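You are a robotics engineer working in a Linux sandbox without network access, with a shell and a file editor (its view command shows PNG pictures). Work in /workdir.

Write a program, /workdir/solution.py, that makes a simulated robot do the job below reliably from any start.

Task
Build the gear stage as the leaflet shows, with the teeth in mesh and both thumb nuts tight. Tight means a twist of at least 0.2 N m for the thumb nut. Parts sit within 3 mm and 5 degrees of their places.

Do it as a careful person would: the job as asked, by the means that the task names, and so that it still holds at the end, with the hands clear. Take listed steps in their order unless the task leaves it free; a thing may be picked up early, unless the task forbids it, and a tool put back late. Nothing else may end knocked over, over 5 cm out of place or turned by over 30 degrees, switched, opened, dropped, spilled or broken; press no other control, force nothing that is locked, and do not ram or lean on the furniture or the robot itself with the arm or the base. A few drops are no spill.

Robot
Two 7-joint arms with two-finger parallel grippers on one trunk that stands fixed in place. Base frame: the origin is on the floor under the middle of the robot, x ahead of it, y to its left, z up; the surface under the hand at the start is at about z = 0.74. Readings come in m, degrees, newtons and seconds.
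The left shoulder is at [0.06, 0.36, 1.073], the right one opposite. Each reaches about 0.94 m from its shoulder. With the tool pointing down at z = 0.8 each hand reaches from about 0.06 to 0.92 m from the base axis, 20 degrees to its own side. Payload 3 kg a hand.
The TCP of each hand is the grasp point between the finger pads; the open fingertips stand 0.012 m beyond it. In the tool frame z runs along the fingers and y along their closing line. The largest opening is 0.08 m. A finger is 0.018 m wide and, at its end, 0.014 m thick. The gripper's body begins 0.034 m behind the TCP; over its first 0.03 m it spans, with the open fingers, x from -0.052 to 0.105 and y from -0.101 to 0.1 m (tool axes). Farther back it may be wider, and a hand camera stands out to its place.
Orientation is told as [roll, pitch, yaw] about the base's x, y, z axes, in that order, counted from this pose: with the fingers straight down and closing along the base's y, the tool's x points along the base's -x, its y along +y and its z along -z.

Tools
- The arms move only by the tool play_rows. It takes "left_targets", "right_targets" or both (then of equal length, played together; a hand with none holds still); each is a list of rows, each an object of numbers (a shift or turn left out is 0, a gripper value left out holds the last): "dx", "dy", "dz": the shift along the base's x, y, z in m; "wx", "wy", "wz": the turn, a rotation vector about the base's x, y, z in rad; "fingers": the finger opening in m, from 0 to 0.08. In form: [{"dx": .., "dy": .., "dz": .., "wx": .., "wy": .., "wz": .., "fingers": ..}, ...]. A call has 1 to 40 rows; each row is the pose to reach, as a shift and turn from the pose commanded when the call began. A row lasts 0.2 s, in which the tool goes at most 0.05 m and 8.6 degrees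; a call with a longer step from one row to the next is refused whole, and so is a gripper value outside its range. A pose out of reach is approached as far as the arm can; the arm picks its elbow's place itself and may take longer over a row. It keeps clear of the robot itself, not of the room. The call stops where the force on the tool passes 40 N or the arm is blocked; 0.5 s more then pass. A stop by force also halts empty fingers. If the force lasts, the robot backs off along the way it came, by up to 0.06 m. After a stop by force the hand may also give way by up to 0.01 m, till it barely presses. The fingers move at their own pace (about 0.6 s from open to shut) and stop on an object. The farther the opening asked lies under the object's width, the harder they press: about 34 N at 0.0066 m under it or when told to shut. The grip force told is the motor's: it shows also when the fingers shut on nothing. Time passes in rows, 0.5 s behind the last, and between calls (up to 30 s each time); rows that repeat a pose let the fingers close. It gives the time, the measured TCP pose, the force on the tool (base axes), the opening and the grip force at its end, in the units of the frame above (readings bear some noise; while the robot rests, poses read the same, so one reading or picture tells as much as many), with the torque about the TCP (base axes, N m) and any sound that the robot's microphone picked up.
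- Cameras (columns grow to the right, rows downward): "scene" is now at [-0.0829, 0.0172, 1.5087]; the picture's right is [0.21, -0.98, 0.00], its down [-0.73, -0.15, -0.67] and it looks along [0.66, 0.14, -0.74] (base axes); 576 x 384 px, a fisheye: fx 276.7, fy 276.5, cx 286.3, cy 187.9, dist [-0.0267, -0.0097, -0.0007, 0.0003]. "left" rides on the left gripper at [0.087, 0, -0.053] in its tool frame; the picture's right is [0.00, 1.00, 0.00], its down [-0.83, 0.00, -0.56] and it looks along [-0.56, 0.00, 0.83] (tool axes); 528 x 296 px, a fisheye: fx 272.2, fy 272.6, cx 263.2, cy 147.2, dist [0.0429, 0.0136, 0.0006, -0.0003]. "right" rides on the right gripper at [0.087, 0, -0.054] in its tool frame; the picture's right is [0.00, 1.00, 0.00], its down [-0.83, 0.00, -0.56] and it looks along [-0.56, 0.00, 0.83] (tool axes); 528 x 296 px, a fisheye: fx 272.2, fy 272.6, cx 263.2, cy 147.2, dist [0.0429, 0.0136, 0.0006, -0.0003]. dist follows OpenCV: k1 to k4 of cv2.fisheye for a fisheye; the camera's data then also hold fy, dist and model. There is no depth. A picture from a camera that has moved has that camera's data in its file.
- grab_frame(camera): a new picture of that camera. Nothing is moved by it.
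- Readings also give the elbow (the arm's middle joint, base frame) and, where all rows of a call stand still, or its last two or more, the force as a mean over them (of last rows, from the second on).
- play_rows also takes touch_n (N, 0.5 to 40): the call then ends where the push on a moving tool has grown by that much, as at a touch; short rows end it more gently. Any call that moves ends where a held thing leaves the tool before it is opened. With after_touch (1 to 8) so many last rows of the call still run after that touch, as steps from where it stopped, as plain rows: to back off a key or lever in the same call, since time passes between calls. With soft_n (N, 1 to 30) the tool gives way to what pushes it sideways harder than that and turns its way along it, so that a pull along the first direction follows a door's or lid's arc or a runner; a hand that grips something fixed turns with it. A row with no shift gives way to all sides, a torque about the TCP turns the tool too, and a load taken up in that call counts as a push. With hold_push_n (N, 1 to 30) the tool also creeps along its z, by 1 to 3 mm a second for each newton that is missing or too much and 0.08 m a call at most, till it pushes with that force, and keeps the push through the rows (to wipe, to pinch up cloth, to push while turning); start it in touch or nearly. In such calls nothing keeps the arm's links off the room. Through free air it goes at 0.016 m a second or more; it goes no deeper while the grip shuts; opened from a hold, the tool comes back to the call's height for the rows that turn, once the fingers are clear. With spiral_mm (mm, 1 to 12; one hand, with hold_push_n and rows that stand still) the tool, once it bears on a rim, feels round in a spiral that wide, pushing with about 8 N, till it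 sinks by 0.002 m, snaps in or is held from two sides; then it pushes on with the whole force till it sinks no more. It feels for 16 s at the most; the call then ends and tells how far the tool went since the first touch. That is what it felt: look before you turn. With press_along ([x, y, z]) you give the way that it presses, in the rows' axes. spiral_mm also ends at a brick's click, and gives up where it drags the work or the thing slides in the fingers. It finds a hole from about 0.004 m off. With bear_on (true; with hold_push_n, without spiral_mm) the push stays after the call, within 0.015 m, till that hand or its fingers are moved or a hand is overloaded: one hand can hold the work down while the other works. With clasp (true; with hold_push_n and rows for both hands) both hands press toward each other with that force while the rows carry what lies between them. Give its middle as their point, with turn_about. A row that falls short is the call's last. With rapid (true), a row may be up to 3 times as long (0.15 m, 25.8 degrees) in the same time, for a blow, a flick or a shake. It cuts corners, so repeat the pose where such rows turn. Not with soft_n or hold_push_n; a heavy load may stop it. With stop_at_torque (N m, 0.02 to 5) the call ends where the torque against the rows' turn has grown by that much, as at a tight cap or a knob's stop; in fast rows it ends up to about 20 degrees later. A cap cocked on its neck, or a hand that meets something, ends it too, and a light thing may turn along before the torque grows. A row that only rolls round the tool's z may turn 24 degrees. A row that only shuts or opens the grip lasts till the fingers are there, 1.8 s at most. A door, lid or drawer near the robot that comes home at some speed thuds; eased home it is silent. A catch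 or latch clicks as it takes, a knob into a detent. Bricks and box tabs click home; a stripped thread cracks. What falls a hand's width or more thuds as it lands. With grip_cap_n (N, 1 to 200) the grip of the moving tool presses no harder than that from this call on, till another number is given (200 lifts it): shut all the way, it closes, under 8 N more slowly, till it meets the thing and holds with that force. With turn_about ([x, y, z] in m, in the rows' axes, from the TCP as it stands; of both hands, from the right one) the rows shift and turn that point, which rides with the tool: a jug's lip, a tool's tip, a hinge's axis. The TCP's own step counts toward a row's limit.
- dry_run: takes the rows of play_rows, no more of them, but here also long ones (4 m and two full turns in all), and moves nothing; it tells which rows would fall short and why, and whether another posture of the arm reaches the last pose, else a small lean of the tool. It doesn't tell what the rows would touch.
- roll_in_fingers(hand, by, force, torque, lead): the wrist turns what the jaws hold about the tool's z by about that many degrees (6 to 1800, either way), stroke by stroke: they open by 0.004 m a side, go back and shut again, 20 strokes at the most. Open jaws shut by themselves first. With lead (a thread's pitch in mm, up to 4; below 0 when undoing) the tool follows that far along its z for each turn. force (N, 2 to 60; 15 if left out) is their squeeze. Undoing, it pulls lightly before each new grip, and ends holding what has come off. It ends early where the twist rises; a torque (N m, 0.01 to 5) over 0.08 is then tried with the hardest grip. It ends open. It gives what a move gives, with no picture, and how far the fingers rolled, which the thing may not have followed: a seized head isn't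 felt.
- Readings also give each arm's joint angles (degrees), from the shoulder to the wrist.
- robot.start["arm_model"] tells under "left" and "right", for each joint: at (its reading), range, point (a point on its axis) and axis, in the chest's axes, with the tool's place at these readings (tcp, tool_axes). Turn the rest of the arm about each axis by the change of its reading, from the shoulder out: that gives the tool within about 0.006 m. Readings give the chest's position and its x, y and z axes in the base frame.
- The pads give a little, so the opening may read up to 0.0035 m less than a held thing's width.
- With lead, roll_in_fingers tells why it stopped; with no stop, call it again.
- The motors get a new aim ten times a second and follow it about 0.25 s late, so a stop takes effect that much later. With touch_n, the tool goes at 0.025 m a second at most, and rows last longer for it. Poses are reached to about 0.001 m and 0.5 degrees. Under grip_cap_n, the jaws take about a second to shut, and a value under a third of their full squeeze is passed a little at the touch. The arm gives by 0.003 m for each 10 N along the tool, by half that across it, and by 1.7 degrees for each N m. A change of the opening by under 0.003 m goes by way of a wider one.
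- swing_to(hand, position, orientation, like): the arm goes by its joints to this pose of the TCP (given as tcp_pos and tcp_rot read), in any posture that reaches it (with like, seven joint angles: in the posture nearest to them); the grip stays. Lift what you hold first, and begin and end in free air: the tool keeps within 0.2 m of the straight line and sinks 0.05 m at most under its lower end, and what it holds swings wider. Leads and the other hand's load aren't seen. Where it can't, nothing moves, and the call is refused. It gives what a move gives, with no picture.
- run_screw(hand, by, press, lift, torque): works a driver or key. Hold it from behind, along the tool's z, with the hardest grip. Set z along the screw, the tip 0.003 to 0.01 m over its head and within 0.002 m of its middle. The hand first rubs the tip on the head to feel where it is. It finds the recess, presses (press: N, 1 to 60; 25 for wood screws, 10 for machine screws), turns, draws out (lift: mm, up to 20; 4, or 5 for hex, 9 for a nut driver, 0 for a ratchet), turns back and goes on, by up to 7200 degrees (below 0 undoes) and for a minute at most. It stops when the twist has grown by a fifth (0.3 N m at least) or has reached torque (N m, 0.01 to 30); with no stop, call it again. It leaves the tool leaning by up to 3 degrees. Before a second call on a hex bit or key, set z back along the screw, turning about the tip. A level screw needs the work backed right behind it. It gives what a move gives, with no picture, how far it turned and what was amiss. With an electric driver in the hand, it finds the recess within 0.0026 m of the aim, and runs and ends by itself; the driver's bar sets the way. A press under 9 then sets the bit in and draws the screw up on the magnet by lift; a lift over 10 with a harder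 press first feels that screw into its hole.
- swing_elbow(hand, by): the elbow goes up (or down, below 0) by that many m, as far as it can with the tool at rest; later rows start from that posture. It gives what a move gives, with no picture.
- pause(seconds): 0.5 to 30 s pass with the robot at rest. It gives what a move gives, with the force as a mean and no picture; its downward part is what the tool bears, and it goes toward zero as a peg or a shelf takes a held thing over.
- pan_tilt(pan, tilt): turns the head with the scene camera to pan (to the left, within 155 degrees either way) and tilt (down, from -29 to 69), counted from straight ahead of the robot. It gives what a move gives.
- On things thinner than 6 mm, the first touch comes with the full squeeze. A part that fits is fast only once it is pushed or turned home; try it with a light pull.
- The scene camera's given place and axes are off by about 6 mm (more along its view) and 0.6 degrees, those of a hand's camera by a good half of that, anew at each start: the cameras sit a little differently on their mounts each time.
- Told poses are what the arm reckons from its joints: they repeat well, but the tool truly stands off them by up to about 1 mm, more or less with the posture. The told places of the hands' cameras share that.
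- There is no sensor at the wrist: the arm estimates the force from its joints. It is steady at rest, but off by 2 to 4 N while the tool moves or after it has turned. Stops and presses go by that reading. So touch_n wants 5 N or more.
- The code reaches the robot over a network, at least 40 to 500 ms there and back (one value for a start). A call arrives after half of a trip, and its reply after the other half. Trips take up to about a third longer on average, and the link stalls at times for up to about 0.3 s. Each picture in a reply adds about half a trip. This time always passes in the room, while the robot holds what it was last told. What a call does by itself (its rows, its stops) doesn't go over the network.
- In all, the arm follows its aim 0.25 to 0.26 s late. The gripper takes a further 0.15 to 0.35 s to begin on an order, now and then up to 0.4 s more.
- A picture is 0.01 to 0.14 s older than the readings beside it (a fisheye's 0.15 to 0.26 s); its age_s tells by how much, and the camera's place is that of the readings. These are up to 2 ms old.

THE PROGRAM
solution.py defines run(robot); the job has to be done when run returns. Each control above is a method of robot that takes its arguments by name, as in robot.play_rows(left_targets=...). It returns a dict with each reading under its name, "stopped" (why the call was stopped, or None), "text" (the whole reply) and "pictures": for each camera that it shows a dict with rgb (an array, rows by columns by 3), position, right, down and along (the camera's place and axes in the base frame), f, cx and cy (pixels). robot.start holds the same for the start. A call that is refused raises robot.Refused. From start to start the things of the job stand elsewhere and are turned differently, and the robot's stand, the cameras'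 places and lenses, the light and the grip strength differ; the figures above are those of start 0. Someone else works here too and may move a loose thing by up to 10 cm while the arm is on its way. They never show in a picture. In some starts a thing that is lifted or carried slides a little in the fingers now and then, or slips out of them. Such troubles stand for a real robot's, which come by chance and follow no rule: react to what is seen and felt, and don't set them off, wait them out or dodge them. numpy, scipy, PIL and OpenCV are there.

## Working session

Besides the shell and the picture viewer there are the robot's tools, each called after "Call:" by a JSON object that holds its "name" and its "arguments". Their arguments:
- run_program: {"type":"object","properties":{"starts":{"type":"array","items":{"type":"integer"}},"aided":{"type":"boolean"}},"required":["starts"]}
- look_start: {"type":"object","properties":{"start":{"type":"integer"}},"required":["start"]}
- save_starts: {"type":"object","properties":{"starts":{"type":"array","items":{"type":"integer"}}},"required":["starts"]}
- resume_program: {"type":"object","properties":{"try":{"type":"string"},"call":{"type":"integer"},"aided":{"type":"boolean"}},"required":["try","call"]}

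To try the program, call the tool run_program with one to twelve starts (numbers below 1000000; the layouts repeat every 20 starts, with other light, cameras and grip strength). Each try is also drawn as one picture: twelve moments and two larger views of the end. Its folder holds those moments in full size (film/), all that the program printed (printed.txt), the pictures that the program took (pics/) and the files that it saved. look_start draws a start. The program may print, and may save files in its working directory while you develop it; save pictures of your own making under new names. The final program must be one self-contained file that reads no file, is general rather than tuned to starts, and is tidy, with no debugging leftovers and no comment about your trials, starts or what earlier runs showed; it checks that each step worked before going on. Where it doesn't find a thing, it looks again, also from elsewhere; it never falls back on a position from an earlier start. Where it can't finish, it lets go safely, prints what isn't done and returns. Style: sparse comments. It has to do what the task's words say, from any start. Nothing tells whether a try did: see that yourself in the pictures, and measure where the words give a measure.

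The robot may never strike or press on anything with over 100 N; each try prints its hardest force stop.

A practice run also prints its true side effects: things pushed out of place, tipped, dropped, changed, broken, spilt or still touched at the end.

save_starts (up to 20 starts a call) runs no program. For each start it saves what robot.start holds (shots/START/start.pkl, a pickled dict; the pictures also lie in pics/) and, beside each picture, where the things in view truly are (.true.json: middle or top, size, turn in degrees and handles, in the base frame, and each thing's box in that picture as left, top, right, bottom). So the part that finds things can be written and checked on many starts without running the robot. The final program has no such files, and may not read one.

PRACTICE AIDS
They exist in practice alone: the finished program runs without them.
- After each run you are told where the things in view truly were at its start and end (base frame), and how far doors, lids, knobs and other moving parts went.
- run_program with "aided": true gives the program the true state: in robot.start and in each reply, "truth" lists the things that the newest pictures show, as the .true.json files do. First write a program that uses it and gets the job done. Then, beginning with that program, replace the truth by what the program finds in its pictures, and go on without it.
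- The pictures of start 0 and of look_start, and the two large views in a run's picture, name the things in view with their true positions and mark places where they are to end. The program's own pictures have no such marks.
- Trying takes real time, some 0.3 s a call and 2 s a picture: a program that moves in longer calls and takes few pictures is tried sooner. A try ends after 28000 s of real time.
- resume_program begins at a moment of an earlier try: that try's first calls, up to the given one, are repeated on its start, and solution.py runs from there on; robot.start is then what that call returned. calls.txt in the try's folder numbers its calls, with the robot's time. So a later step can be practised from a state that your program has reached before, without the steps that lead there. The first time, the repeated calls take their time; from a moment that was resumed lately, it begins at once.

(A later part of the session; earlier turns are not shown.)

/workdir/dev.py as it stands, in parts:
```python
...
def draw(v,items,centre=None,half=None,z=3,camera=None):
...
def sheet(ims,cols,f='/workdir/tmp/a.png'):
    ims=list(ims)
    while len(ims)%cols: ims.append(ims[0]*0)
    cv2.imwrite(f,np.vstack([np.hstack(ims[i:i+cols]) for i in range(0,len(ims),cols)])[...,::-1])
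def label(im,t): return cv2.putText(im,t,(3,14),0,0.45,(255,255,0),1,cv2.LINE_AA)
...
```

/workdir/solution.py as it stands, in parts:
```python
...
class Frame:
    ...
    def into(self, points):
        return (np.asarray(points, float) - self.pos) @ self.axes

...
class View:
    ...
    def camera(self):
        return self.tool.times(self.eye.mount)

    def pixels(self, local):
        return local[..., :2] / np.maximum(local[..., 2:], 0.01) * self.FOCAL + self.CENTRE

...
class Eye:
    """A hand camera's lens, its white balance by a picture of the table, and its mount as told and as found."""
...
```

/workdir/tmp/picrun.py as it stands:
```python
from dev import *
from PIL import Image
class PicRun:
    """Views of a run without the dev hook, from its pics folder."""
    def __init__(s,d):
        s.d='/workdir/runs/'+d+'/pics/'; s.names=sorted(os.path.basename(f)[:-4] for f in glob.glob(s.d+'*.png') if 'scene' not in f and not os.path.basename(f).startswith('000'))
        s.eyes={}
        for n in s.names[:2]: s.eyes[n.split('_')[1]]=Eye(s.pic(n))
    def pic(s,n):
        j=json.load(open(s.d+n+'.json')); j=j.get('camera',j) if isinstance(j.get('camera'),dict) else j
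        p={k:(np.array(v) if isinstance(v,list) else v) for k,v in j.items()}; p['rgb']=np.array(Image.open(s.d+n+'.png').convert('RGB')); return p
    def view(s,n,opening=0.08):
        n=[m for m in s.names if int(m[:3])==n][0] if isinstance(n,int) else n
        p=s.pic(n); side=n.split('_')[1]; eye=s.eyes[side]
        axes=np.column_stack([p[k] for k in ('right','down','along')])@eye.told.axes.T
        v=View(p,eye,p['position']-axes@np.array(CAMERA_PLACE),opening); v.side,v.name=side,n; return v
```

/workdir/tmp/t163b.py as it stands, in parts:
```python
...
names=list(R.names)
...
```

View /workdir/runs/057_start180/film.png

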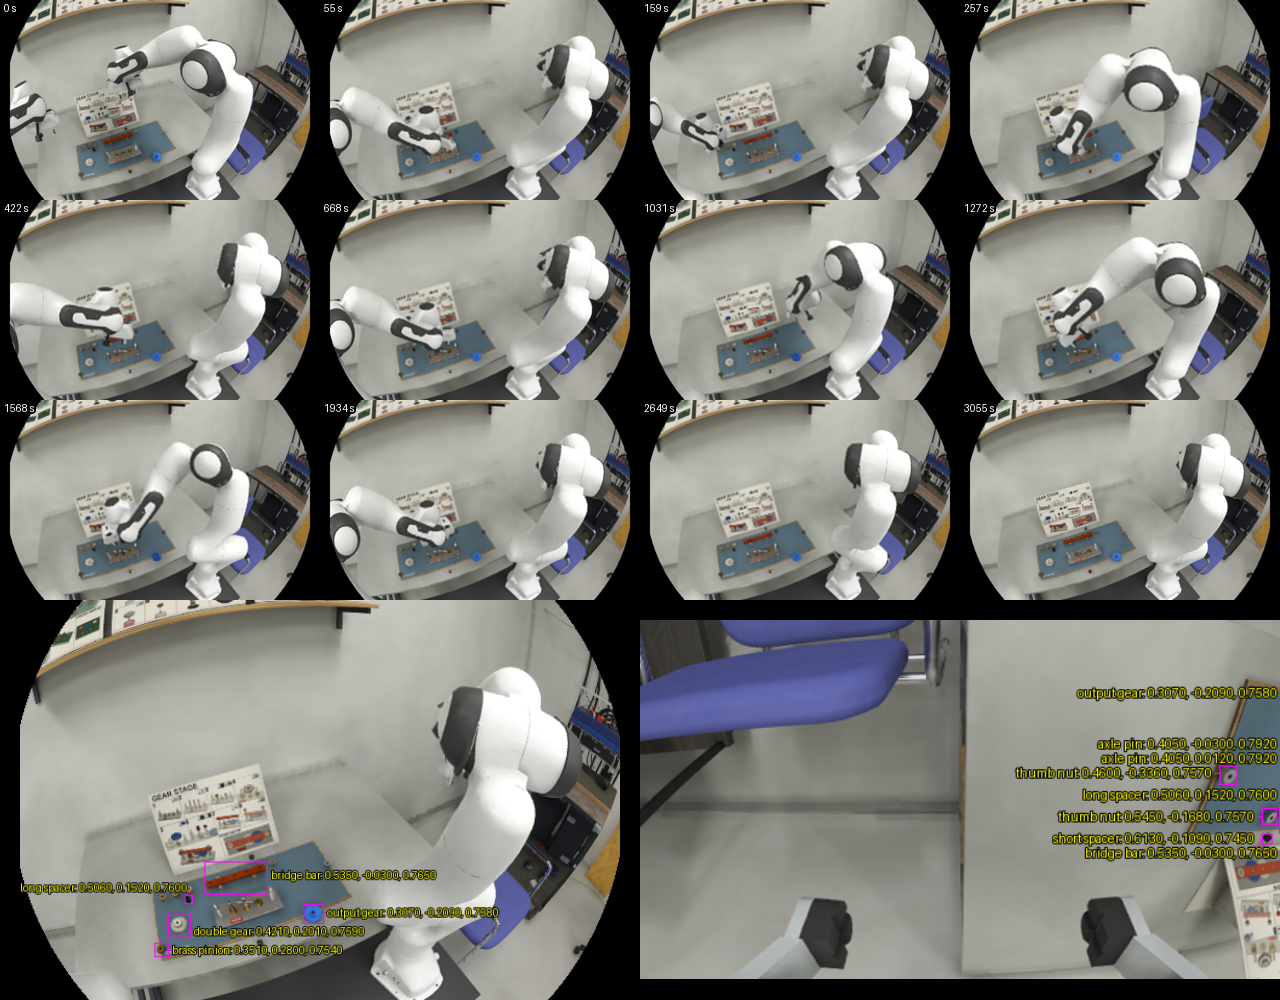

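```bash
cd /workdir && cat src/g_plan.py
```

```text
Part = collections.namedtuple("Part", "kind frame score")
Hold = collections.namedtuple("Hold", "kind frame width plain")
Grasp = collections.namedtuple("Grasp", "cost hold opening pose")
SPINS = np.arange(0, 360, 15.0)
OPEN_HAND = np.vstack([COARSE_BODY, finger_skin(0.0, 0.08)[::3]])
LAYING_PITCHES = np.arange(-26, 46, 2.0)
LAYING_AXES = tool_axes(np.outer(LAYING_PITCHES, (0, 1, 0)))

# How much wider than a part the fingers open, and what each gap costs.
GAPS = {0.014: 0.0, 0.007: 0.25}

# Looks as (slant of the line of sight, pitch of the tool, distance), the best first.
NEAR_LOOKS = ((32, 0, 0.17), (24, 0, 0.18), (42, 0, 0.19), (15, 20, 0.19), (48, -15, 0.2), (32, 0, 0.23), (58, -22, 0.25))
FAR_LOOKS = ((22, 12, 0.27), (32, 0, 0.27), (8, 22, 0.27), (42, -8, 0.3), (52, -18, 0.34))


class Bench:
    """Where the board, the plate that lies loose on it, the leaflet and the parts are."""

    def __init__(self, kit, leaflet):
        self.board, self.plate, self.leaflet = kit, kit, leaflet
        self.loose, self.built, self.refuted = [], [], []

    def fixtures(self):
        return plate_solids(self.plate) + holder_solids(self.board)

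    def prints(self):
        return [Box(self.plate, (*LABEL, PLATE_RIM), (0.008, 0.02, 0)),
                Box(self.board, (*LETTERING, BOARD_TOP), (0.009, 0.047, 0))]

    def mounted(self, kinds=KINDS):
        return [solid for kind, seat in self.built if kind in kinds for solid in solids_of(kind, self.plate.times(seat))]

    def strewn(self, but=None, kinds=KINDS):
        loose = [part for part in self.loose if part is not but and part.kind in kinds]
        return [solid for part in loose for solid in solids_of(part.kind, part.frame)]

    def roof(self, but=None):
        """The bar while it lies on its rests, where a small part can roll under it."""
        return [solid for solid in self.strewn(but, ["bar"]) if solid.frame.pos[2] > TABLE_Z + BAR_REST]

    def parts(self, but=None, kinds=KINDS):
        return self.mounted() + self.strewn(but, kinds)

    def solids(self, but=None, margin=LEAFLET_MARGIN):
        return self.fixtures() + self.parts(but) + leaflet_solids(self.leaflet, margin)

    def relief(self, kind, but=None):
        """What a part of that kind may rest on; a pin can roll under the bar, and the bar can push parts aside."""
        fixed, parts = ground_solids(self.board)[1:] + self.fixtures(), self.parts(but, SHAPES if kind == "pin" else KINDS)
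        return Relief(self.board, fixed + self.mounted(), parts) if kind == "bar" else Relief(self.board, fixed + parts)


def choose(costs, room, enough, least, patience=400):
    """The index of the best trade between a cost and the room that is left (or None), and what it costs in all."""
    best, best_cost = None, np.inf
    for index in np.argsort(costs)[:patience]:
        if costs[index] >= best_cost:
            break
        have = room(index)
        cost = costs[index] + (1 - min(have / enough, 1)) ** 2
        if have >= least and cost < best_cost:
            best, best_cost = index, cost
    return best, best_cost


def route(hand, bench, goal, skin):
    """Corner poses of a free way: up as little as will do, across (drawn back from the leaflet if need be) and down."""
    solids, start = bench.solids(), (hand.pos, hand.angles)

    def room(corners):
        poses = corners[:1] + [pose for a, b in zip(corners, corners[1:]) for pose in between(a, b, 0.015, 10)]
        tools = Frame([pos for pos, _ in poses], tool_axes([angles for _, angles in poses]))
        if np.isinf(hand.strain(tools[2:-2])).any():
            return -1.0
        return min(clearance(points, solids, 0.02) for points in tools.out(skin))

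    def over(pose, z, back=0.0):
        """The pose, raised till the skin is above that height."""
        height = max(pose[0][2], z - (skin @ tool_axes(pose[1])[2]).min())
        return np.append(pose[0][:2], height) - back * bench.leaflet.axes[:, 0], pose[1]

    def way(corners):
        return [b for a, b in zip([start] + corners, corners + [goal]) if not np.allclose(np.hstack(a), np.hstack(b))] or [goal]

    clear, (low, margin) = TABLE_Z + STUD_TOP + 0.025, (0.07, 0.02) if skin is OPEN_HAND else (0.045, 0.012)
    for z in np.arange(TABLE_Z + low, clear, 0.012):
        corners = [over(start, z), over(goal, z)]
        if room(corners) >= margin:
            return way(corners)
    best, best_room = None, -np.inf
    for z, (first, last) in itertools.product((clear, 1.03), sorted(itertools.product((0, 0.07, 0.15, 0.25), repeat=2), key=sum)):
        corners = [over(start, z), over(start, z, first), over(goal, z, last), over(goal, z)]
        have = room(corners)
        if have > best_room:
            best, best_room = corners, have
        if have >= min(0.015, room(corners[:1]), room(corners[-1:])) - 0.001 and have > 0:
            break
    return way(best)


def viewpoint(hand, bench, point, looks, taken=(), but=None, heading=None):
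    """A pose with a free look at the point, from another side than the views taken."""
    slant, pitch, distance = np.repeat(looks, len(SPINS), 0).T
    yaw, solids = np.tile(SPINS, len(looks)), bench.solids(but)
    rays = Rotation.from_euler("yz", np.column_stack([-slant, yaw]), degrees=True).apply(-UP)
    cameras, axes = point - rays * distance[:, None], tool_axes(np.column_stack([0 * yaw, pitch, yaw]))
    tools = Frame(cameras - axes @ CAMERA_PLACE, axes)
    angles, costs = hand.stances(tools)
    costs += 0.04 * (np.arange(len(yaw)) // len(SPINS))
    if heading is not None:
        costs += np.abs(angles[:, 2] - heading) / 200
    for view in taken:
        costs += np.clip(40 - np.degrees(np.arccos(np.clip(rays @ unit(point - view.camera.pos), -1, 1))), 0, None) / 20
    sights = point + raised(circle(0.009, sides=5), 0.004) - rays[:, None, None] * np.arange(0.012, 0.13, 0.006)[:, None, None]
    costs += 0.8 * np.any([solid.distance(sights) < 0 for solid in solids], (0, 2)).mean(1)
    solids = bench.solids() + [Box(bench.board, (0, 0, 0), (2, 2, 0.04))]
    best, _ = choose(costs, lambda i: clearance(tools[i].out(OPEN_HAND), solids), 0.025, 0.008)
    if best is None:
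        raise Trouble(f"the {hand.side} hand has no free look at {np.round(point, 2)}")
    return tools.pos[best], angles[best]


def plain_holds(kind):
    """Holds from above, with the fingers along the part's axis."""
    height, width = GRIPS[kind]
    if kind == "bar":
        return [Hold(kind, Frame((x, 0, height + dz), TOOL_DOWN @ yawed(90)), width, True)
                for x in (0, 0.021, -0.021) for dz in (0, 0.0035)]
    return [Hold(kind, Frame((0, 0, height + dz), TOOL_DOWN), width, True) for dz in (0, 0.002)]


@functools.lru_cache(None)
def leaning_holds(kind, on_side, most_lean=20, most_drop=0.0015):
    """Holds at an angle from which the part can be set on its foot or on its side; with costs."""
    radius, bottom, top, _ = max(SHAPES[kind][0])
    line = np.outer(np.linspace(bottom, top, 11), UP)
    holds, costs = [], []
    for lean, (x, z) in itertools.product(np.arange(-180, 180, 7.5), grid((0, 0.005), (0.006, 0.005), 0.002)):
        frame = Frame((x, 0, z), turn((0, np.radians(lean), 0)) @ TOOL_DOWN).times(Frame(-line[5]))
        x, _, z = frame.out(line).T
        cover = np.clip(np.min([0.009 - np.abs(x), 0.011 - z, z + 0.008], 0) / 0.003, 0, 1).mean()
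        hold = Hold(kind, frame, 2 * radius, False)
        _, left, drop = laying(hold, on_side)
        if cover > 0.25 and left < most_lean and drop < most_drop:
            holds.append(hold)
            costs.append(1.5 - cover + left / 40 + max(drop, -0.002) * 100)
    return holds, costs


def pin_holds(leans, places):
    """Holds across a lying pin, so far from its middle and as deep in the pads as the ground allows; with costs."""
    holds, costs = [], []
    for lean, depth, along in itertools.product(leans, (0.0042, 0.007), places):
        axes = turn((0, np.radians(lean), 0)) @ TOOL_DOWN
        down = axes[:, 0] * np.sign(axes[2, 0])
        pos = down * (np.abs(down) @ (0.009, 0, 0.012) - depth) - along * axes[:, 2]
        holds.append(Hold("pin", Frame(pos, axes), GRIPS["pin"][1], False))
        costs.append(abs(lean - leans[0]) / 400 + 30 * (abs(along - places[0]) - depth))
    return holds, costs


def end_holds(kind):
    """Holds by both ends, for a part that has rolled against something; with costs."""
    places = grid((0, 0.005), (0.007, 0.005), 0.001)
    holds = [Hold(kind, Frame((x, 0, z), turn((np.pi / 2, 0, 0))), 2 * HALVES[kind], False) for x, z in places]
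    return holds, 150 * np.linalg.norm(places, axis=1)


def laying(hold, on_side):
    """The tool's pitch to set a held part down, the degrees it then still leans, and how far it would drop."""
    left = np.abs(lean_of(LAYING_AXES @ hold.frame.axis) - 90 * on_side)
    best = (left + 0.01 * np.abs(LAYING_PITCHES)).argmin()
    up = LAYING_AXES[best, 2]
    drop = (hold.frame.out(RIMS[hold.kind]) @ up).min() - (corners((-0.009, 0, 0), (0.009, 0, 0.012)) @ up).min()
    return LAYING_PITCHES[best], left[best], drop


def spun(kind, frame):
    """The frames that a part's symmetry makes of one."""
    return frame.times(Frame((0, 0, 0), yawed(SPINS[::12] if kind == "bar" else SPINS))).axes


def hand_room(tool, width, gap, solids, ground):
    """The room round a hand that comes straight down to a pose, with the fingers a gap wider than the part."""
    points = tool.out(hand_skin(round(width, 4), gap))
    if clearance(points, ground, 0.002) < 0.0006:
        return -1.0
    room = clearance(points, solids, 0.01)
    for rise in (0.012, 0.03, 0.06, 0.11) if room > 0 else ():
        room = min(room, clearance(points[::3] + rise * UP, solids, 0.01))
    return room


@functools.lru_cache(None)
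def hand_skin(width, gap):
    return np.vstack([BODY, finger_skin(width, min(width + gap, 0.08))])


def plan_grasp(hand, bench, part, holds, costs, margin=LEAFLET_MARGIN):
    """The best grasp of a loose part with one of the holds, or None."""
    kind, frame = part.kind, part.frame
    if kind == "bar":
        ends = [frame]
    else:
        ends = [Frame(frame.pos, axes_along(sign * frame.axis)) for sign in ((1,) if len(SHAPES[kind][0]) > 1 else (1, -1))]
    axes = np.concatenate([spun(kind, end) for end in ends])
    index = np.repeat(np.arange(len(holds)), len(axes))
    held = Frame([hold.frame.pos for hold in holds], [hold.frame.axes for hold in holds])
    tools = Frame(frame.pos, np.tile(axes, (len(holds), 1, 1))).times(held.inverse()[index])
    relief, steep = bench.relief("pin", part), lean_of(-tools.axis) < 56
    tools, index, half = tools[steep], index[steep], holds[0].width / 2
    for skin in corners((-0.009, -half, 0), (0.009, half, 0.012)), hand_skin(round(holds[0].width, 4), min(GAPS))[::23]:
        points = tools.out(skin)
        clear = (points[..., 2] > relief.under(points)[..., 0] - 0.001).all(1)
        tools, index = tools[clear], index[clear]
    if not len(index):
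        return None
    angles, strains = hand.stances(tools)
    totals = np.concatenate([strains + np.array(costs)[index] + np.abs(angles[:, 0]) / 100 + extra for extra in GAPS.values()])
    solids, ground, count = bench.solids(part, margin), ground_solids(bench.board), len(index)
    gaps = list(GAPS)
    best, cost = choose(totals, lambda i: hand_room(tools[i % count], holds[0].width, gaps[i // count], solids, ground),
                        0.007, 0.0005, 2500)
    if best is None:
        return None
    hold = holds[index[best % count]]
    return Grasp(cost, hold, hold.width + gaps[best // count], (tools.pos[best % count], angles[best % count]))


def plan_seating(hand, bench, hold, seat):
    """The best pose that puts a held part at a frame in sight of the camera, as (position, angles), or None."""
    tools = Frame(seat.pos, spun(hold.kind, seat)).times(hold.frame.inverse())
    angles, costs = hand.stances(tools)
    solids, ground = bench.solids(), ground_solids(bench.board)
    sights = np.linspace(tools.out([CAMERA_PLACE])[:, 0], seat.pos, 12)[:8]
    costs += 0.3 * np.any([solid.distance(sights) < 0.006 for solid in solids], (0, 1))
    best, _ = choose(costs, lambda i: hand_room(tools[i], hold.width, 0.01, solids, ground), 0.01, -0.0005)
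    return None if best is None else (tools.pos[best], angles[best])


def plan_laying(hand, bench, hold, on_side, hands):
    """A pose that sets a held part on a free spot of the board where it can be gripped anew, as (position, angles), or None."""
    pitch = laying(hold, on_side)[0]
    spots = bench.board.out(raised(grid((BOARD_X, 0), np.subtract(BOARD_HALF, 0.04), 0.02), BOARD_TOP))
    solids, relief = bench.solids(), bench.relief(hold.kind)
    unclear = bench.prints() + [solid for part in bench.refuted for solid in solids_of(part.kind, part.frame)]
    low, high = (np.min([solid.distance(spots + z * UP) for solid in near], 0)
                 for z, near in ((0.01, solids + unclear), (0.07, solids)))
    low -= np.abs(RIMS[hold.kind][:, ::2]).max()
    remote = sum(other.strain(Frame(spots, TOOL_DOWN)).clip(0, 1) for other in hands)
    cramped = 20 * np.clip(0.04 - low, 0, None) + (12 if on_side else 4) * np.clip(0.14 - high, 0, None)
    axes = tool_axes([(0, pitch, yaw) for yaw in SPINS])
    skin = np.vstack([hold.frame.out(RIMS[hold.kind]), hand_skin(round(hold.width, 4), 0.014)])
    lift = -(skin @ axes[0, 2]).min() * UP - axes @ hold.frame.pos * (1, 1, 0)
    tools = Frame((spots[:, None] + lift).reshape(-1, 3), np.tile(axes, (len(spots), 1, 1)))
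    angles, costs = hand.stances(tools)
    costs += np.repeat(np.where(low > 0.01, cramped + remote, np.inf), len(SPINS)) + np.linalg.norm(tools.pos - hand.pos, axis=1)

    def room(index):
        left = tools[index].times(hold.frame)
        have = min(hand_room(tools[index], hold.width, 0.014, solids, []), clearance(left.out(RIMS[hold.kind]), solids, 0.01))
        if not on_side or have < 0.003:
            return have
        lying = Frame([left.pos], [axes_along(unit(left.axis * (1, 1, 0)))])
        relief.settle(hold.kind, lying)
        grasp = plan_grasp(hand, bench, Part(hold.kind, lying[0], 1.0), *next(ranked_holds(hold.kind, 90)))
        return min(have, np.interp(grasp.cost if grasp else np.inf, (1.3, 2.3), (0.01, 0.003)))

    best, _ = choose(costs, room, 0.01, 0.003, 100)
    return None if best is None else (tools.pos[best], angles[best])


def ranked_holds(kind, lean):
    """Sets of holds, the best first: plain ones, those that let the part be righted, those that at least get it out."""
    if lean < 45:
        yield plain_holds(kind), 0.3 * np.arange(6)
    if kind == "pin":
        yield pin_holds((45, 52.5, -67.5), (0.015, 0.012, 0.018, 0.021))
        yield pin_holds((90, -90, 75, -75), np.arange(0, 0.025, 0.001))
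    elif kind != "bar":
        yield leaning_holds(kind, lean > 115)
        yield leaning_holds(kind, True, 60, 0.005)
    if 45 < lean < 135 and kind != "bar":
        yield *end_holds(kind), -0.003


def choose_grasp(hand, bench, part):
    """The best grasp of a part, if possible one with which it comes out freely; or None."""
    first = None
    for holds in ranked_holds(part.kind, lean_of(part.frame.axis)):
        grasp = plan_grasp(hand, bench, part, *holds)
        if grasp and way_out(bench, grasp.hold, Frame(grasp.pose[0], tool_axes(grasp.pose[1])), part)[1] > -0.002:
            return grasp
        first = first or grasp
    return first


def shoves(bench, relief, part):
    """Pushes of a part as (cost, the points of it that lie hindmost, steps); at most loose parts may be in its way."""
    rim, loose = part.frame.out(RIMS[part.kind]), bench.parts()
    fixed = bench.fixtures() + bench.mounted() + leaflet_solids(bench.leaflet, 0.002)
    headings = part.frame.yaw + SPINS[::6] if part.kind == "bar" else np.add.outer((0, bench.leaflet.yaw), SPINS[::2]).ravel()
    for way in yawed(headings)[..., 0]:
        hindmost = rim[rim @ way < (rim @ way).min() + 0.006]
        for length in (0.05, 0.1, 0.15, 0.19) if np.ptp(rim @ way) > 0.1 else (0.02, 0.035, 0.05):
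            steps, end = np.outer(np.linspace(0, length, int(length / 0.005)), way), rim + length * way
            swept = (np.vstack([part.frame.pos, rim]) + steps[:, None]).reshape(-1, 3) + 0.002 * UP
            brink = TABLE_HALF[0] - np.abs(bench.board.into(end)[:, 0] - TABLE_X).max()
            cramped = 0.03 - clearance(end, fixed + loose, 0.03) + max(0.06 - brink, 0)
            covered = (relief.under(end)[:, 0] > end[:, 2] + 0.005).any() or clearance(end + 0.01 * UP, bench.roof()) < 0
            if clearance(swept, fixed + ground_solids(bench.board)) > -0.003 and brink > 0.015 and not covered:
                yield length + 20 * cramped + (clearance(swept, loose) < -0.003), hindmost, steps


def pushing_pose(hand, bench, relief, hindmost, steps):
    """The best pose from which the shut fingers can push these points along the steps (or None), and its cost."""
    way, places, turns, costs = unit(steps[-1]), [], [], []
    tips = box_skin((-0.009, -0.0145, 0.012), (0.009, 0.0145, 0.012), 0.003)
    for yaw, pitch, aside in itertools.product(SPINS[::6], (0, 12, 24, -12), (0, 0.008, -0.008)):
        axes = tool_axes((0, pitch, np.degrees(np.arctan2(way[1], way[0])) + yaw))
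        ends = tips @ axes.T
        pos = hindmost.mean(0) - ends.mean(0) + aside * np.cross(UP, way)
        pos -= (((pos + ends) @ way).max() + 0.003 - (hindmost @ way).min()) * way
        height = max(relief.under(pos + ends + steps[:, None])[..., 1].max() + 0.0015, hindmost[:, 2].min())
        places.append((*pos[:2], height - ends[:, 2].min()))
        turns.append(axes)
        costs.append(abs(pitch) / 100 + 20 * abs(aside) if height < hindmost[:, 2].max() - 0.003 else np.inf)
    tools, solids = Frame(places, turns), bench.solids()
    angles, strains = hand.stances(tools)
    skin = np.vstack([COARSE_BODY, finger_skin(0.0, 0.0)])

    def room(i):
        down = hand_room(tools[i], 0.0, 0.0, solids, ground_solids(bench.board))
        return down if down < 0 else min(down, *(clearance(tools[i].out(skin) + step, solids, 0.01) for step in steps[::-2]))

    best, cost = choose(strains + costs, room, 0.005, 0.001)
    return None if best is None else (tools.pos[best], angles[best]), cost


def plan_shove(hand, bench, part):
    """For a part that cannot be gripped where it lies: a pose of the shut fingers next to it and a push into the open; or None."""
    bench, plans = copy.copy(bench), []
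    bench.loose = [other for other in bench.loose if other is not part]
    relief = bench.relief("bar")
    for cost, hindmost, steps in shoves(bench, relief, part):
        pose, strain = pushing_pose(hand, bench, relief, hindmost, steps)
        plans += [(cost + strain, pose, steps[-1])] if pose else []
    level = yawed(part.frame.yaw) if part.kind == "bar" else levelled(part.frame).axes
    for _, pose, push in sorted(plans, key=lambda plan: plan[0])[:6]:
        there = Frame([part.frame.pos + push], [level])
        relief.settle(part.kind, there)
        if choose_grasp(hand, bench, part._replace(frame=there[0])):
            return pose, push
    return min(plans, key=lambda plan: plan[0] - 7 * np.linalg.norm(plan[2]))[1:] if plans else None


def way_out(bench, hold, tool, part=None):
    """A step aside that lets a part just gripped rise clear of what stands by it or over it, and the room it then has."""
    points = tool.out(np.vstack([hold.frame.out(RIMS[hold.kind]), finger_skin(hold.width, hold.width)]))
    solids = [solid for solid in bench.solids(part, -0.003) if solid.distance(points).min() > -0.003]

    def room(step):
        return min(clearance(points + step + rise * UP, solids, 0.003) for rise in (0.003, 0.006, 0.01, 0.015, 0.025))

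    def free(step):
        skin = np.vstack([points, tool.out(COARSE_BODY)])
        return min(clearance(skin + share * step, solids, 0.003) for share in np.linspace(0.1, 1, 10)) > -0.0015

    best = np.zeros(3)
    for reach in (0.004, 0.015, 0.03, 0.045, 0.06) if room(best) < 0.002 else ():
        step = max([step for step in raised(circle(reach, sides=12), 0.001) if free(step)] + [best], key=room)
        best = step if room(step) > room(best) + 0.001 else best
        if room(best) > (-0.001 if reach < 0.01 else 0.002):
            break
    return best, room(best)
```

```bash
cd /workdir && export PYTHONPATH=$PYTHONPATH:.:tmp; cat tmp/t163b.py | head -40; sed -n 1,60p tmp/mcshove.py; cat > tmp/t180a.py <<'E'
from picrun import *
R=PicRun('057_start180'); R.names=sorted(R.names,key=lambda n:int(n.split('_')[0]))
R.eyes={n.split('_')[1]:Eye(R.pic(n)) for n in R.names[:2]}
c=np.array([0.418,-0.033,0.77]); ims=[]
for n in R.names[20:90]:
    p=R.pic(n); d=np.linalg.norm(p['position']-c)
    if d<0.24 and int(n.split('_')[0])>76:
        v=R.view(n); u=v.pixels(v.camera.into(c))
        if np.abs(u-v.CENTRE).max()<130:
            h=int(300*0.07/d); ims.append(label(cv2.resize(draw(v,[],c,h,z=2),(380,380)),n))
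    if len(ims)==8: break
sheet(ims,4)
E
python3 tmp/t180a.py; sed -n 1374,1680p solution.py
```

```text
from picrun import *
R=PicRun('053_start163'); c=np.array([0.59,0.14,0.778])
def show(tag,P): print(tag,[(p.kind,'%.2f'%p.score,np.round(p.frame.pos,4).tolist(),'lean %.0f'%lean_of(p.frame.axis)) for p in P if p],flush=True)
names=list(R.names)
Hand.go=lambda s,*a,**k: True
Hand.look=lambda s: R.view(names.pop(0))
Crew.look_at=lambda s,*a,**k: R.view(names.pop(0))
def use(s,hand): s.hand=hand; s.bench.plate=s.plates[hand]
Crew.use=use
F=Builder(Stub(163)); F.take_stock(); show('stock',F.bench.loose); print(names[0])
for h in F.hands: print(h.side,F.plates[h].pos,F.plates[h].yaw,(R.eyes[h.side].mount.pos-R.eyes[h.side].told.pos)*1e3)
F.bench.built=[('pin',s) for s in STEPS[0][1][:2]]
for p in [p for p in F.bench.loose if p.kind=='pin'][:2]: F.forget(p)
hint=[p for p in F.bench.loose if p.kind=='pin'][0]; F.forget(hint)
if __name__=='__main__':
    ims=[]
    for pair,pt in (((204,207),c),((213,216),c),((219,222),(0.605,0.19,0.75)),((231,234),(0.605,0.19,0.75)),((312,314),(0.605,0.19,0.75))):
        V=[R.view(n) for n in pair]; F.use(F.hands[V[0].side=='right']); pt=np.array(pt)
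        if pair[0]==213:
            spots=F.table_spots(); P=F.scan('pin',V,spots[np.linalg.norm(spots-c[:2],axis=1)<0.14],2)
        else: P=F.scan('pin',V,grid(pt,0.018,0.003),1,close=True)
        show(pair,P); print('   socket',[np.round((lambda r:(r[0],*(r[1].pos-hint.frame.pos)*1e3))(fit_standing('pin',W,hint.frame)),2) for W in (V,V[:1],V[1:])])
        for v in V:
            ims.append(label(cv2.resize(draw(v,[(OUTLINES['pin'],p.frame) for p in P]+[(OUTLINES['pin'],hint.frame,(255,0,0))],pt,int(300*0.06/np.linalg.norm(v.camera.pos-pt)),z=3),(380,380)),v.name))
    sheet(ims,4)
from mcdrop import *
for seed in map(int,sys.argv[1:]):
    F,B,part,seat=case(seed); kind=part.kind; out=[]; t=time.process_time(); start=np.round(B.board.into(part.frame.pos)*1e3).astype(int)
    for n in range(4):
        hand=F.hand=F.handiest(part.frame.pos,B.plate.out(seat.pos))
        if n and choose_grasp(hand,B,part): out.append('GRASP'); break
        p=plan_shove(hand,B,part)
        if p is None:
            out.append(hand.side[0]+' none'); hand.failed+=[(part.frame.pos,hand.angles)]*3
            if len(out)>1 and 'none' in out[-2]: break
            continue
        out.append('%s z%.0f ang %s by %s'%(hand.side[0],(p[0][0][2]-.74)*1e3,np.round(p[0][1][1:]).astype(int),np.round(p[1][:2]*1e3).astype(int)))
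        f=Frame([part.frame.pos+p[1]],[levelled(part.frame).axes]); B.loose.pop(); B.relief('bar').settle(kind,f); part=Part(kind,f[0],1.); B.loose.append(part)
    print(seed,kind,start,*out,'%.0fs'%(time.process_time()-t),sep=' | ',flush=True)
class Crew:
    """Both arms: one works while the other waits at its side."""

    def __init__(self, robot):
        self.robot, self.hands = robot, [Hand(robot, side) for side in ("left", "right")]
        self.hand, self.out, self.bench, self.hold = None, list(self.hands), None, None
        self.boards, self.plates = {}, {}

    def use(self, hand):
        self.park(but=hand if abs(hand.swivel) < 95 else None)
        self.hand, self.out = hand, [hand]
        self.bench.board, self.bench.plate = self.boards[hand], self.plates[hand]

    def park(self, but=None):
        for self.hand in [hand for hand in self.out if hand is not but]:
            hand, pos = self.hand, np.multiply(PARKING, (1, self.hand.sign, 1))
            try:
                self.travel(pos, (0, 0, 0))
            except Trouble:
                if np.linalg.norm(hand.pos - pos) > 0.25:
                    raise
            if abs(hand.swivel - PARKED_JOINTS[2]) > 25 or np.linalg.norm(hand.pos - pos) > 0.01:
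                hand.unwind(pos, PARKED_JOINTS)
            self.out.remove(hand)

    def handiest(self, point, goal=None):
        """The hand for a thing at the point that is to go to the goal."""
        def cost(hand):
            leans = turn(np.outer((0, 0.45, -0.45), unit(np.cross(UP, point - hand.shoulder)))) @ TOOL_DOWN
            here = min(*hand.strain(Frame([point] * 3, leans)) + (0, 1, 1), 3 + np.linalg.norm(point - hand.shoulder))
            there = 0 if goal is None else min(hand.strain(Frame(goal, TOOL_DOWN)), 2)
            failures = sum(np.linalg.norm((pos - point)[:2]) < 0.1 for pos, _ in hand.failed)
            return here + there + 0.4 * failures + 0.1 * (hand is not self.hand)

        return min(self.hands, key=cost)

    def holding(self):
        return self.hold is not None and self.hand.grips(self.hold.width)

    def check_hold(self):
        if self.hold and not self.holding():
            raise Trouble(f"the {self.hold.kind} is not in the fingers")

    def check(self, done, what):
        self.check_hold()
        if not done:
            raise Trouble(f"{what} ({self.hand.reply['stopped'] or 'out of reach'})")

    def skin(self):
        """Points on the hand and on what it holds."""
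        if self.hold is None:
            return OPEN_HAND
        kind, frame, width, _ = self.hold
        return np.vstack([COARSE_BODY, finger_skin(width, width)[::3], frame.out(RIMS[kind])])

    def travel(self, pos, angles, fingers=None):
        hand, goal = self.hand, (np.array(pos, float), np.array(angles, float))
        corners = route(hand, self.bench, goal, self.skin())
        if self.hold:
            done = hand.go(*corners[0], step=0.02) and (len(corners) == 1 or hand.go(*goal, via=corners[1:-1], step=0.03))
        else:
            done = hand.go(*goal, via=corners[:-1], fingers=fingers)
        if done:
            hand.stalls = 0
        elif self.holding() or not self.hold:
            hand.failed.append(goal)
        self.check(done and hand.settle(), "the way was not free")

    def lift(self):
        """Up above the studs; where the arm cannot rise straight, also toward the middle of its reach."""
        hand = self.hand
        for aside in (0, 0.05):
            height = TABLE_Z + STUD_TOP + 0.02 - hand.tool.out(self.skin())[:, 2].min()
            inward = unit((hand.shoulder + (0.45, 0, 0) - hand.pos) * (1, 1, 0))
            done = height < 0.002 or hand.go(hand.pos + height * UP + aside * inward, step=0.02)
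            if hand.jammed:
                done = hand.unjam()
            if done or hand.reply["stopped"]:
                return self.check(done, "the lift was stopped")
        raise Trouble("the arm cannot rise")

    def let_go(self):
        self.hand.grip(self.hand.read("opening") + 0.011)
        self.hold = None

    def look_at(self, point, looks, taken=(), **options):
        for _ in range(3):
            pose = viewpoint(self.hand, self.bench, point, looks, taken, **options)
            try:
                self.travel(*pose, fingers=0.08)
                return self.hand.look()
            except Trouble as trouble:
                print(trouble)
                self.lift()
        raise Trouble(f"no look at {np.round(point, 2)}")

    def look_at_all(self, wishes):
        """The views that can be had of (point, looks, heading)."""
        views = []
        for point, looks, heading in wishes:
            try:
                views.append(self.look_at(point, looks, heading=heading))
            except Trouble as trouble:
                print(trouble)
        return views

    def shift_plate(self, plate):
        """Each arm sees the plate a little differently; all follow its move."""
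        change = plate.times(self.bench.plate.inverse())
        self.plates = {hand: change.times(old) for hand, old in self.plates.items()}
        self.bench.plate = plate


class Finder(Crew):
    """Finds the kit, the leaflet and the parts."""

    def __init__(self, robot):
        super().__init__(robot)
        self.hints, self.tried = [], []

    def find_kit(self):
        views = []
        for x, pitch in ((0.42, 5), (0.52, -5), (0.36, 15)):
            for hand in self.hands:
                hand.go((x, 0.25 * hand.sign, 1.1), (0, pitch, 0), fingers=0.08, via=[(np.append(hand.pos[:2], 1.08), None)])
            views += [hand.look() for hand in self.hands]
            kit_score, kit = locate(KIT_OUTLINE, KIT_PROBES, views, (0.52, 0), (0.2, 0.3))
            leaflet_score, leaflet = locate(LEAFLET_OUTLINE, leaflet_probes(), views, kit.out((0.31, 0, 0)), (0.12, 0.3))
            if kit_score > 0.65 and leaflet_score > 0.4:
                self.bench = Bench(kit, leaflet)
                self.boards, self.plates = dict.fromkeys(self.hands, kit), dict.fromkeys(self.hands, kit)
                return
        raise Stuck("the kit and its leaflet were not found")

    def overview(self, heading):
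        """Views of this hand's half of the table."""
        sign = self.hand.sign
        places = np.multiply([(-0.04, 0.3), (0.2, 0.3), (0.2, 0.09), (-0.04, 0.09)], (1, sign))
        points = self.bench.board.out(raised(places, BOARD_TOP))
        return self.look_at_all([(point, FAR_LOOKS, heading * sign) for point in points])

    def calibrate(self, views):
        middle = self.bench.plate.out((0, 0, PLATE_TOP))
        for looks in (NEAR_LOOKS[:3], NEAR_LOOKS[3:]):
            views = views + self.look_at_all([(middle, looks, self.hand.sign * yaw) for yaw in (30, -45, -120, -195)])
            score, self.plates[self.hand] = calibrate(views, self.bench.plate)
            if score > 0.35:
                return
        raise Stuck("the gear plate is not clearly seen")

    def take_stock(self):
        self.find_kit()
        views = []
        for hand in self.hands[::-1]:
            self.use(hand)
            own = self.overview(0)
            self.calibrate(own)
            views += [view.without([]) for view in own]
        bench, self.boards = self.bench, dict(self.plates)
        bench.board = bench.plate = self.plates[self.hand]
        bench.leaflet = fit_level(LEAFLET_OUTLINE, views, bench.leaflet, 0.004)[1]
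        self.note([Part("pin", bench.board.times(seat), 1.0) for seat in HOLDER_SEATS], 3)
        self.note([Part("bar", bench.board.times(seat_of("bar", (BAR_X, 0), BAR_REST)), 1.0)], 1)
        spots = self.table_spots()
        spots = spots[bench.fixtures()[0].distance(raised(spots, TABLE_Z + 0.01)) > 0.005]
        for kind, count in (("output gear", 1), ("double gear", 1), ("pinion", 1), ("short spacer", 3), ("nut", 2)):
            self.note(self.scan(kind, views, spots, count + 2), count)

    def find_plate(self):
        """Looks where the plate is now, first from afar and then from close by."""
        def looks(kinds, count):
            views = []
            for _ in range(count):
                views.append(self.look_at(bench.plate.out((0, 0, PLATE_TOP)), kinds, views))
            return views

        self.use(self.handiest(self.bench.plate.pos))
        bench, known = self.bench, self.bench.plate
        outline = BRIDGED_OUTLINE if "bar" in dict(bench.built) else PLATE_OUTLINE
        score, plate = locate(outline, PLATE_PROBES, looks(FAR_LOOKS, 2), known.pos, 0.12)
        self.shift_plate(plate if score > 0.5 else known)
        views = [view.without(bench.parts()) for view in looks(NEAR_LOOKS, 3)]
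        score, plate = fit_level(PLATE_OUTLINE, views, bench.plate, 0.003)
        self.shift_plate(plate if score > 0.3 else known)

    def table_spots(self):
        spots = self.bench.board.out(raised(grid((TABLE_X - 0.07, 0), np.subtract(TABLE_HALF, (0.074, 0.1))), 0.015))
        local = self.bench.leaflet.into(spots)
        leans = tool_axes([(0, pitch, 0) for pitch in (0, -22, 45)])
        reached = np.isfinite([hand.strain(Frame(spots, axes)) for hand in self.hands for axes in leans])
        return spots[((local[:, 0] < 0) | (np.abs(local[:, 1]) > LEAFLET_HALF)) & reached.any(0), :2]

    def note(self, parts, count):
        """Keeps all as hints, and the likely ones as things in the way."""
        self.hints = parts + self.hints
        self.bench.loose += [part for rank, part in enumerate(parts) if rank < count or part.score > SEEN]

    def forget(self, part):
        self.hints = [other for other in self.hints if other is not part]
        self.bench.loose = [other for other in self.bench.loose if other is not part]

    def sockets(self, kind):
        """The frames at which a part of that kind could stand in a hole or on a pin or stud."""
        def stack(y):
            return [(name, seat) for name, seat in self.bench.built if abs(seat.pos[1] - y) < 0.001]

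        if kind in ("pin", "bar", "nut"):
            seats = [seat for seat in dict(STEPS)[kind] if kind == "bar" or not stack(seat.pos[1])]
        else:
            feet = {y: max([BUSH_TOP] + [seat.pos[2] + HALVES[name] for name, seat in stack(y) if name != "pin"])
                    for y in AXLES.values()}
            seats = [seat_of(kind, (0, y), foot) for y, foot in {**feet, **dict.fromkeys(STUDS, SHOULDER)}.items()]
        return [*map(self.bench.plate.times, seats), *map(self.bench.board.times, HOLDER_SEATS if kind == "pin" else ())]

    def scan(self, kind, views, spots, most, close=False):
        """New parts of the kind's family near the spots, the likeliest first."""
        bench = self.bench
        relief, found = bench.relief(kind), []
        alike = [name for name in KINDS if COLOURS[name] == COLOURS[kind]]
        others = bench.fixtures()[1:] + bench.strewn() + bench.mounted(alike) if kind == "pin" or not close else []
        others += [] if close else bench.prints() + leaflet_solids(bench.leaflet)[:1]
        masked = [view.without(others) for view in views]
        refuted = [part.frame.pos for part in bench.refuted if part.kind in family(kind) and not close]
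        tries = most + min(len(refuted), 6)
        for name in family(kind):
            for score, frame in search(name, masked, relief, spots, tries):
                found.append(Part(name, rested(name, frame, relief), score))
            for frame in self.sockets(name):
                near = showing(views, frame.pos[None])
                taken = any(np.linalg.norm(part.frame.pos - frame.pos) < 0.01 for part in bench.loose)
                if near and not taken and np.linalg.norm(spots - frame.pos[:2], axis=1).min() < 0.005:
                    score, fit = fit_standing(name, near, frame)
                    if score > least_score(name) + 0.04 * (name != "pin") and fit.pos[2] > frame.pos[2] - 0.005:
                        found.append(Part(name, fit, score + 0.05))
        parts = []
        doubts = [sum(np.linalg.norm(pos - part.frame.pos) < 0.02 for pos in refuted) for part in found]
        found = [part._replace(score=part.score * 0.6 ** doubt) for part, doubt in zip(found, doubts)]
        for part in sorted(found, key=lambda part: -part.score):
            if not any(same_thing(part, other) for other in parts):
                parts.append(part)
        return parts[:1 if kind == "bar" else most]

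    def look_around(self, kind, point):
        point = np.append(point[:2], TABLE_Z + 0.015)
        self.use(self.handiest(point))
        views = [self.look_at(point, FAR_LOOKS)]
        views.append(self.look_at(point, FAR_LOOKS, views))
        spots = self.table_spots()
        self.note(self.scan(kind, views, spots[np.linalg.norm(spots - point[:2], axis=1) < 0.14], 2), 0)

    def survey(self, kind, heading):
        views = []
        for hand in sorted(self.hands, key=lambda hand: hand is not self.hand):
            self.use(hand)
            views += self.overview(heading)
        self.note(self.scan(kind, views, self.table_spots(), 3), 0)

    def inspect(self, hint):
        """The part that close looks from two sides show at the hint, or None."""
        views, point, reach = [], hint.frame.pos, (0.1, 0.005) if hint.kind == "bar" else (0.018, 0.003)
        for _ in range(4):
            views.append(self.look_at(point, NEAR_LOOKS, views, but=hint))
            if len(views) > 1:
                for other in [other for other in self.hints if same_thing(other, hint)]:
                    self.forget(other)
                part = next(iter(self.scan(hint.kind, views[-2:], grid(point, *reach), 1, close=True)), None)
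                if part is None or part.score < 0.1:
                    return None
                if np.linalg.norm((part.frame.pos - point)[:2]) > 0.04:
                    point = part.frame.pos
                elif part.score > SEEN + 0.05 and (part.kind == "pin" or fit_standing(part.kind, views[-1:], part.frame)[0] > 0.1):
                    self.note([part], 1)
                    return part
        return None

    def nearest_seat(self, seats, part):
        return min(seats, key=lambda seat: np.linalg.norm(self.bench.plate.out(seat.pos) - part.frame.pos))

    def tries(self, part):
        return sum(same_thing(part, other) for other in self.tried)

    def find(self, kind, seats):
        """A part of that kind, seen from close by the hand that is best placed to take it to one of the seats; or None."""
        def doubt(part):
            """What is faintly seen and eludes the fingers may only look like a part; it waits till more has been searched."""
            return self.tries(part) if part.score < 0.5 else 0

        checked = []
        for heading, patience in (None, 2), (0, 3), (-60, 4), (50, np.inf):
            if heading is not None:
                self.survey(kind, heading)
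            while hints := [p for p in self.hints if p.kind in family(kind) and p not in checked and doubt(p) < patience]:
                hint = min(hints, key=lambda part: (doubt(part) > 1, part.kind != kind, part not in self.bench.loose))
                expected = hint in self.bench.loose and (heading is None or hint.score > 0.3)
                self.use(self.handiest(hint.frame.pos, self.bench.plate.out(self.nearest_seat(seats, hint).pos)))
                part = self.inspect(hint)
                if part is None:
                    self.bench.refuted.append(hint)
                    if expected:
                        self.look_around(kind, hint.frame.pos)
                elif part.kind == kind:
                    return part
                checked.append(part)
        return None


class Builder(Finder):
```

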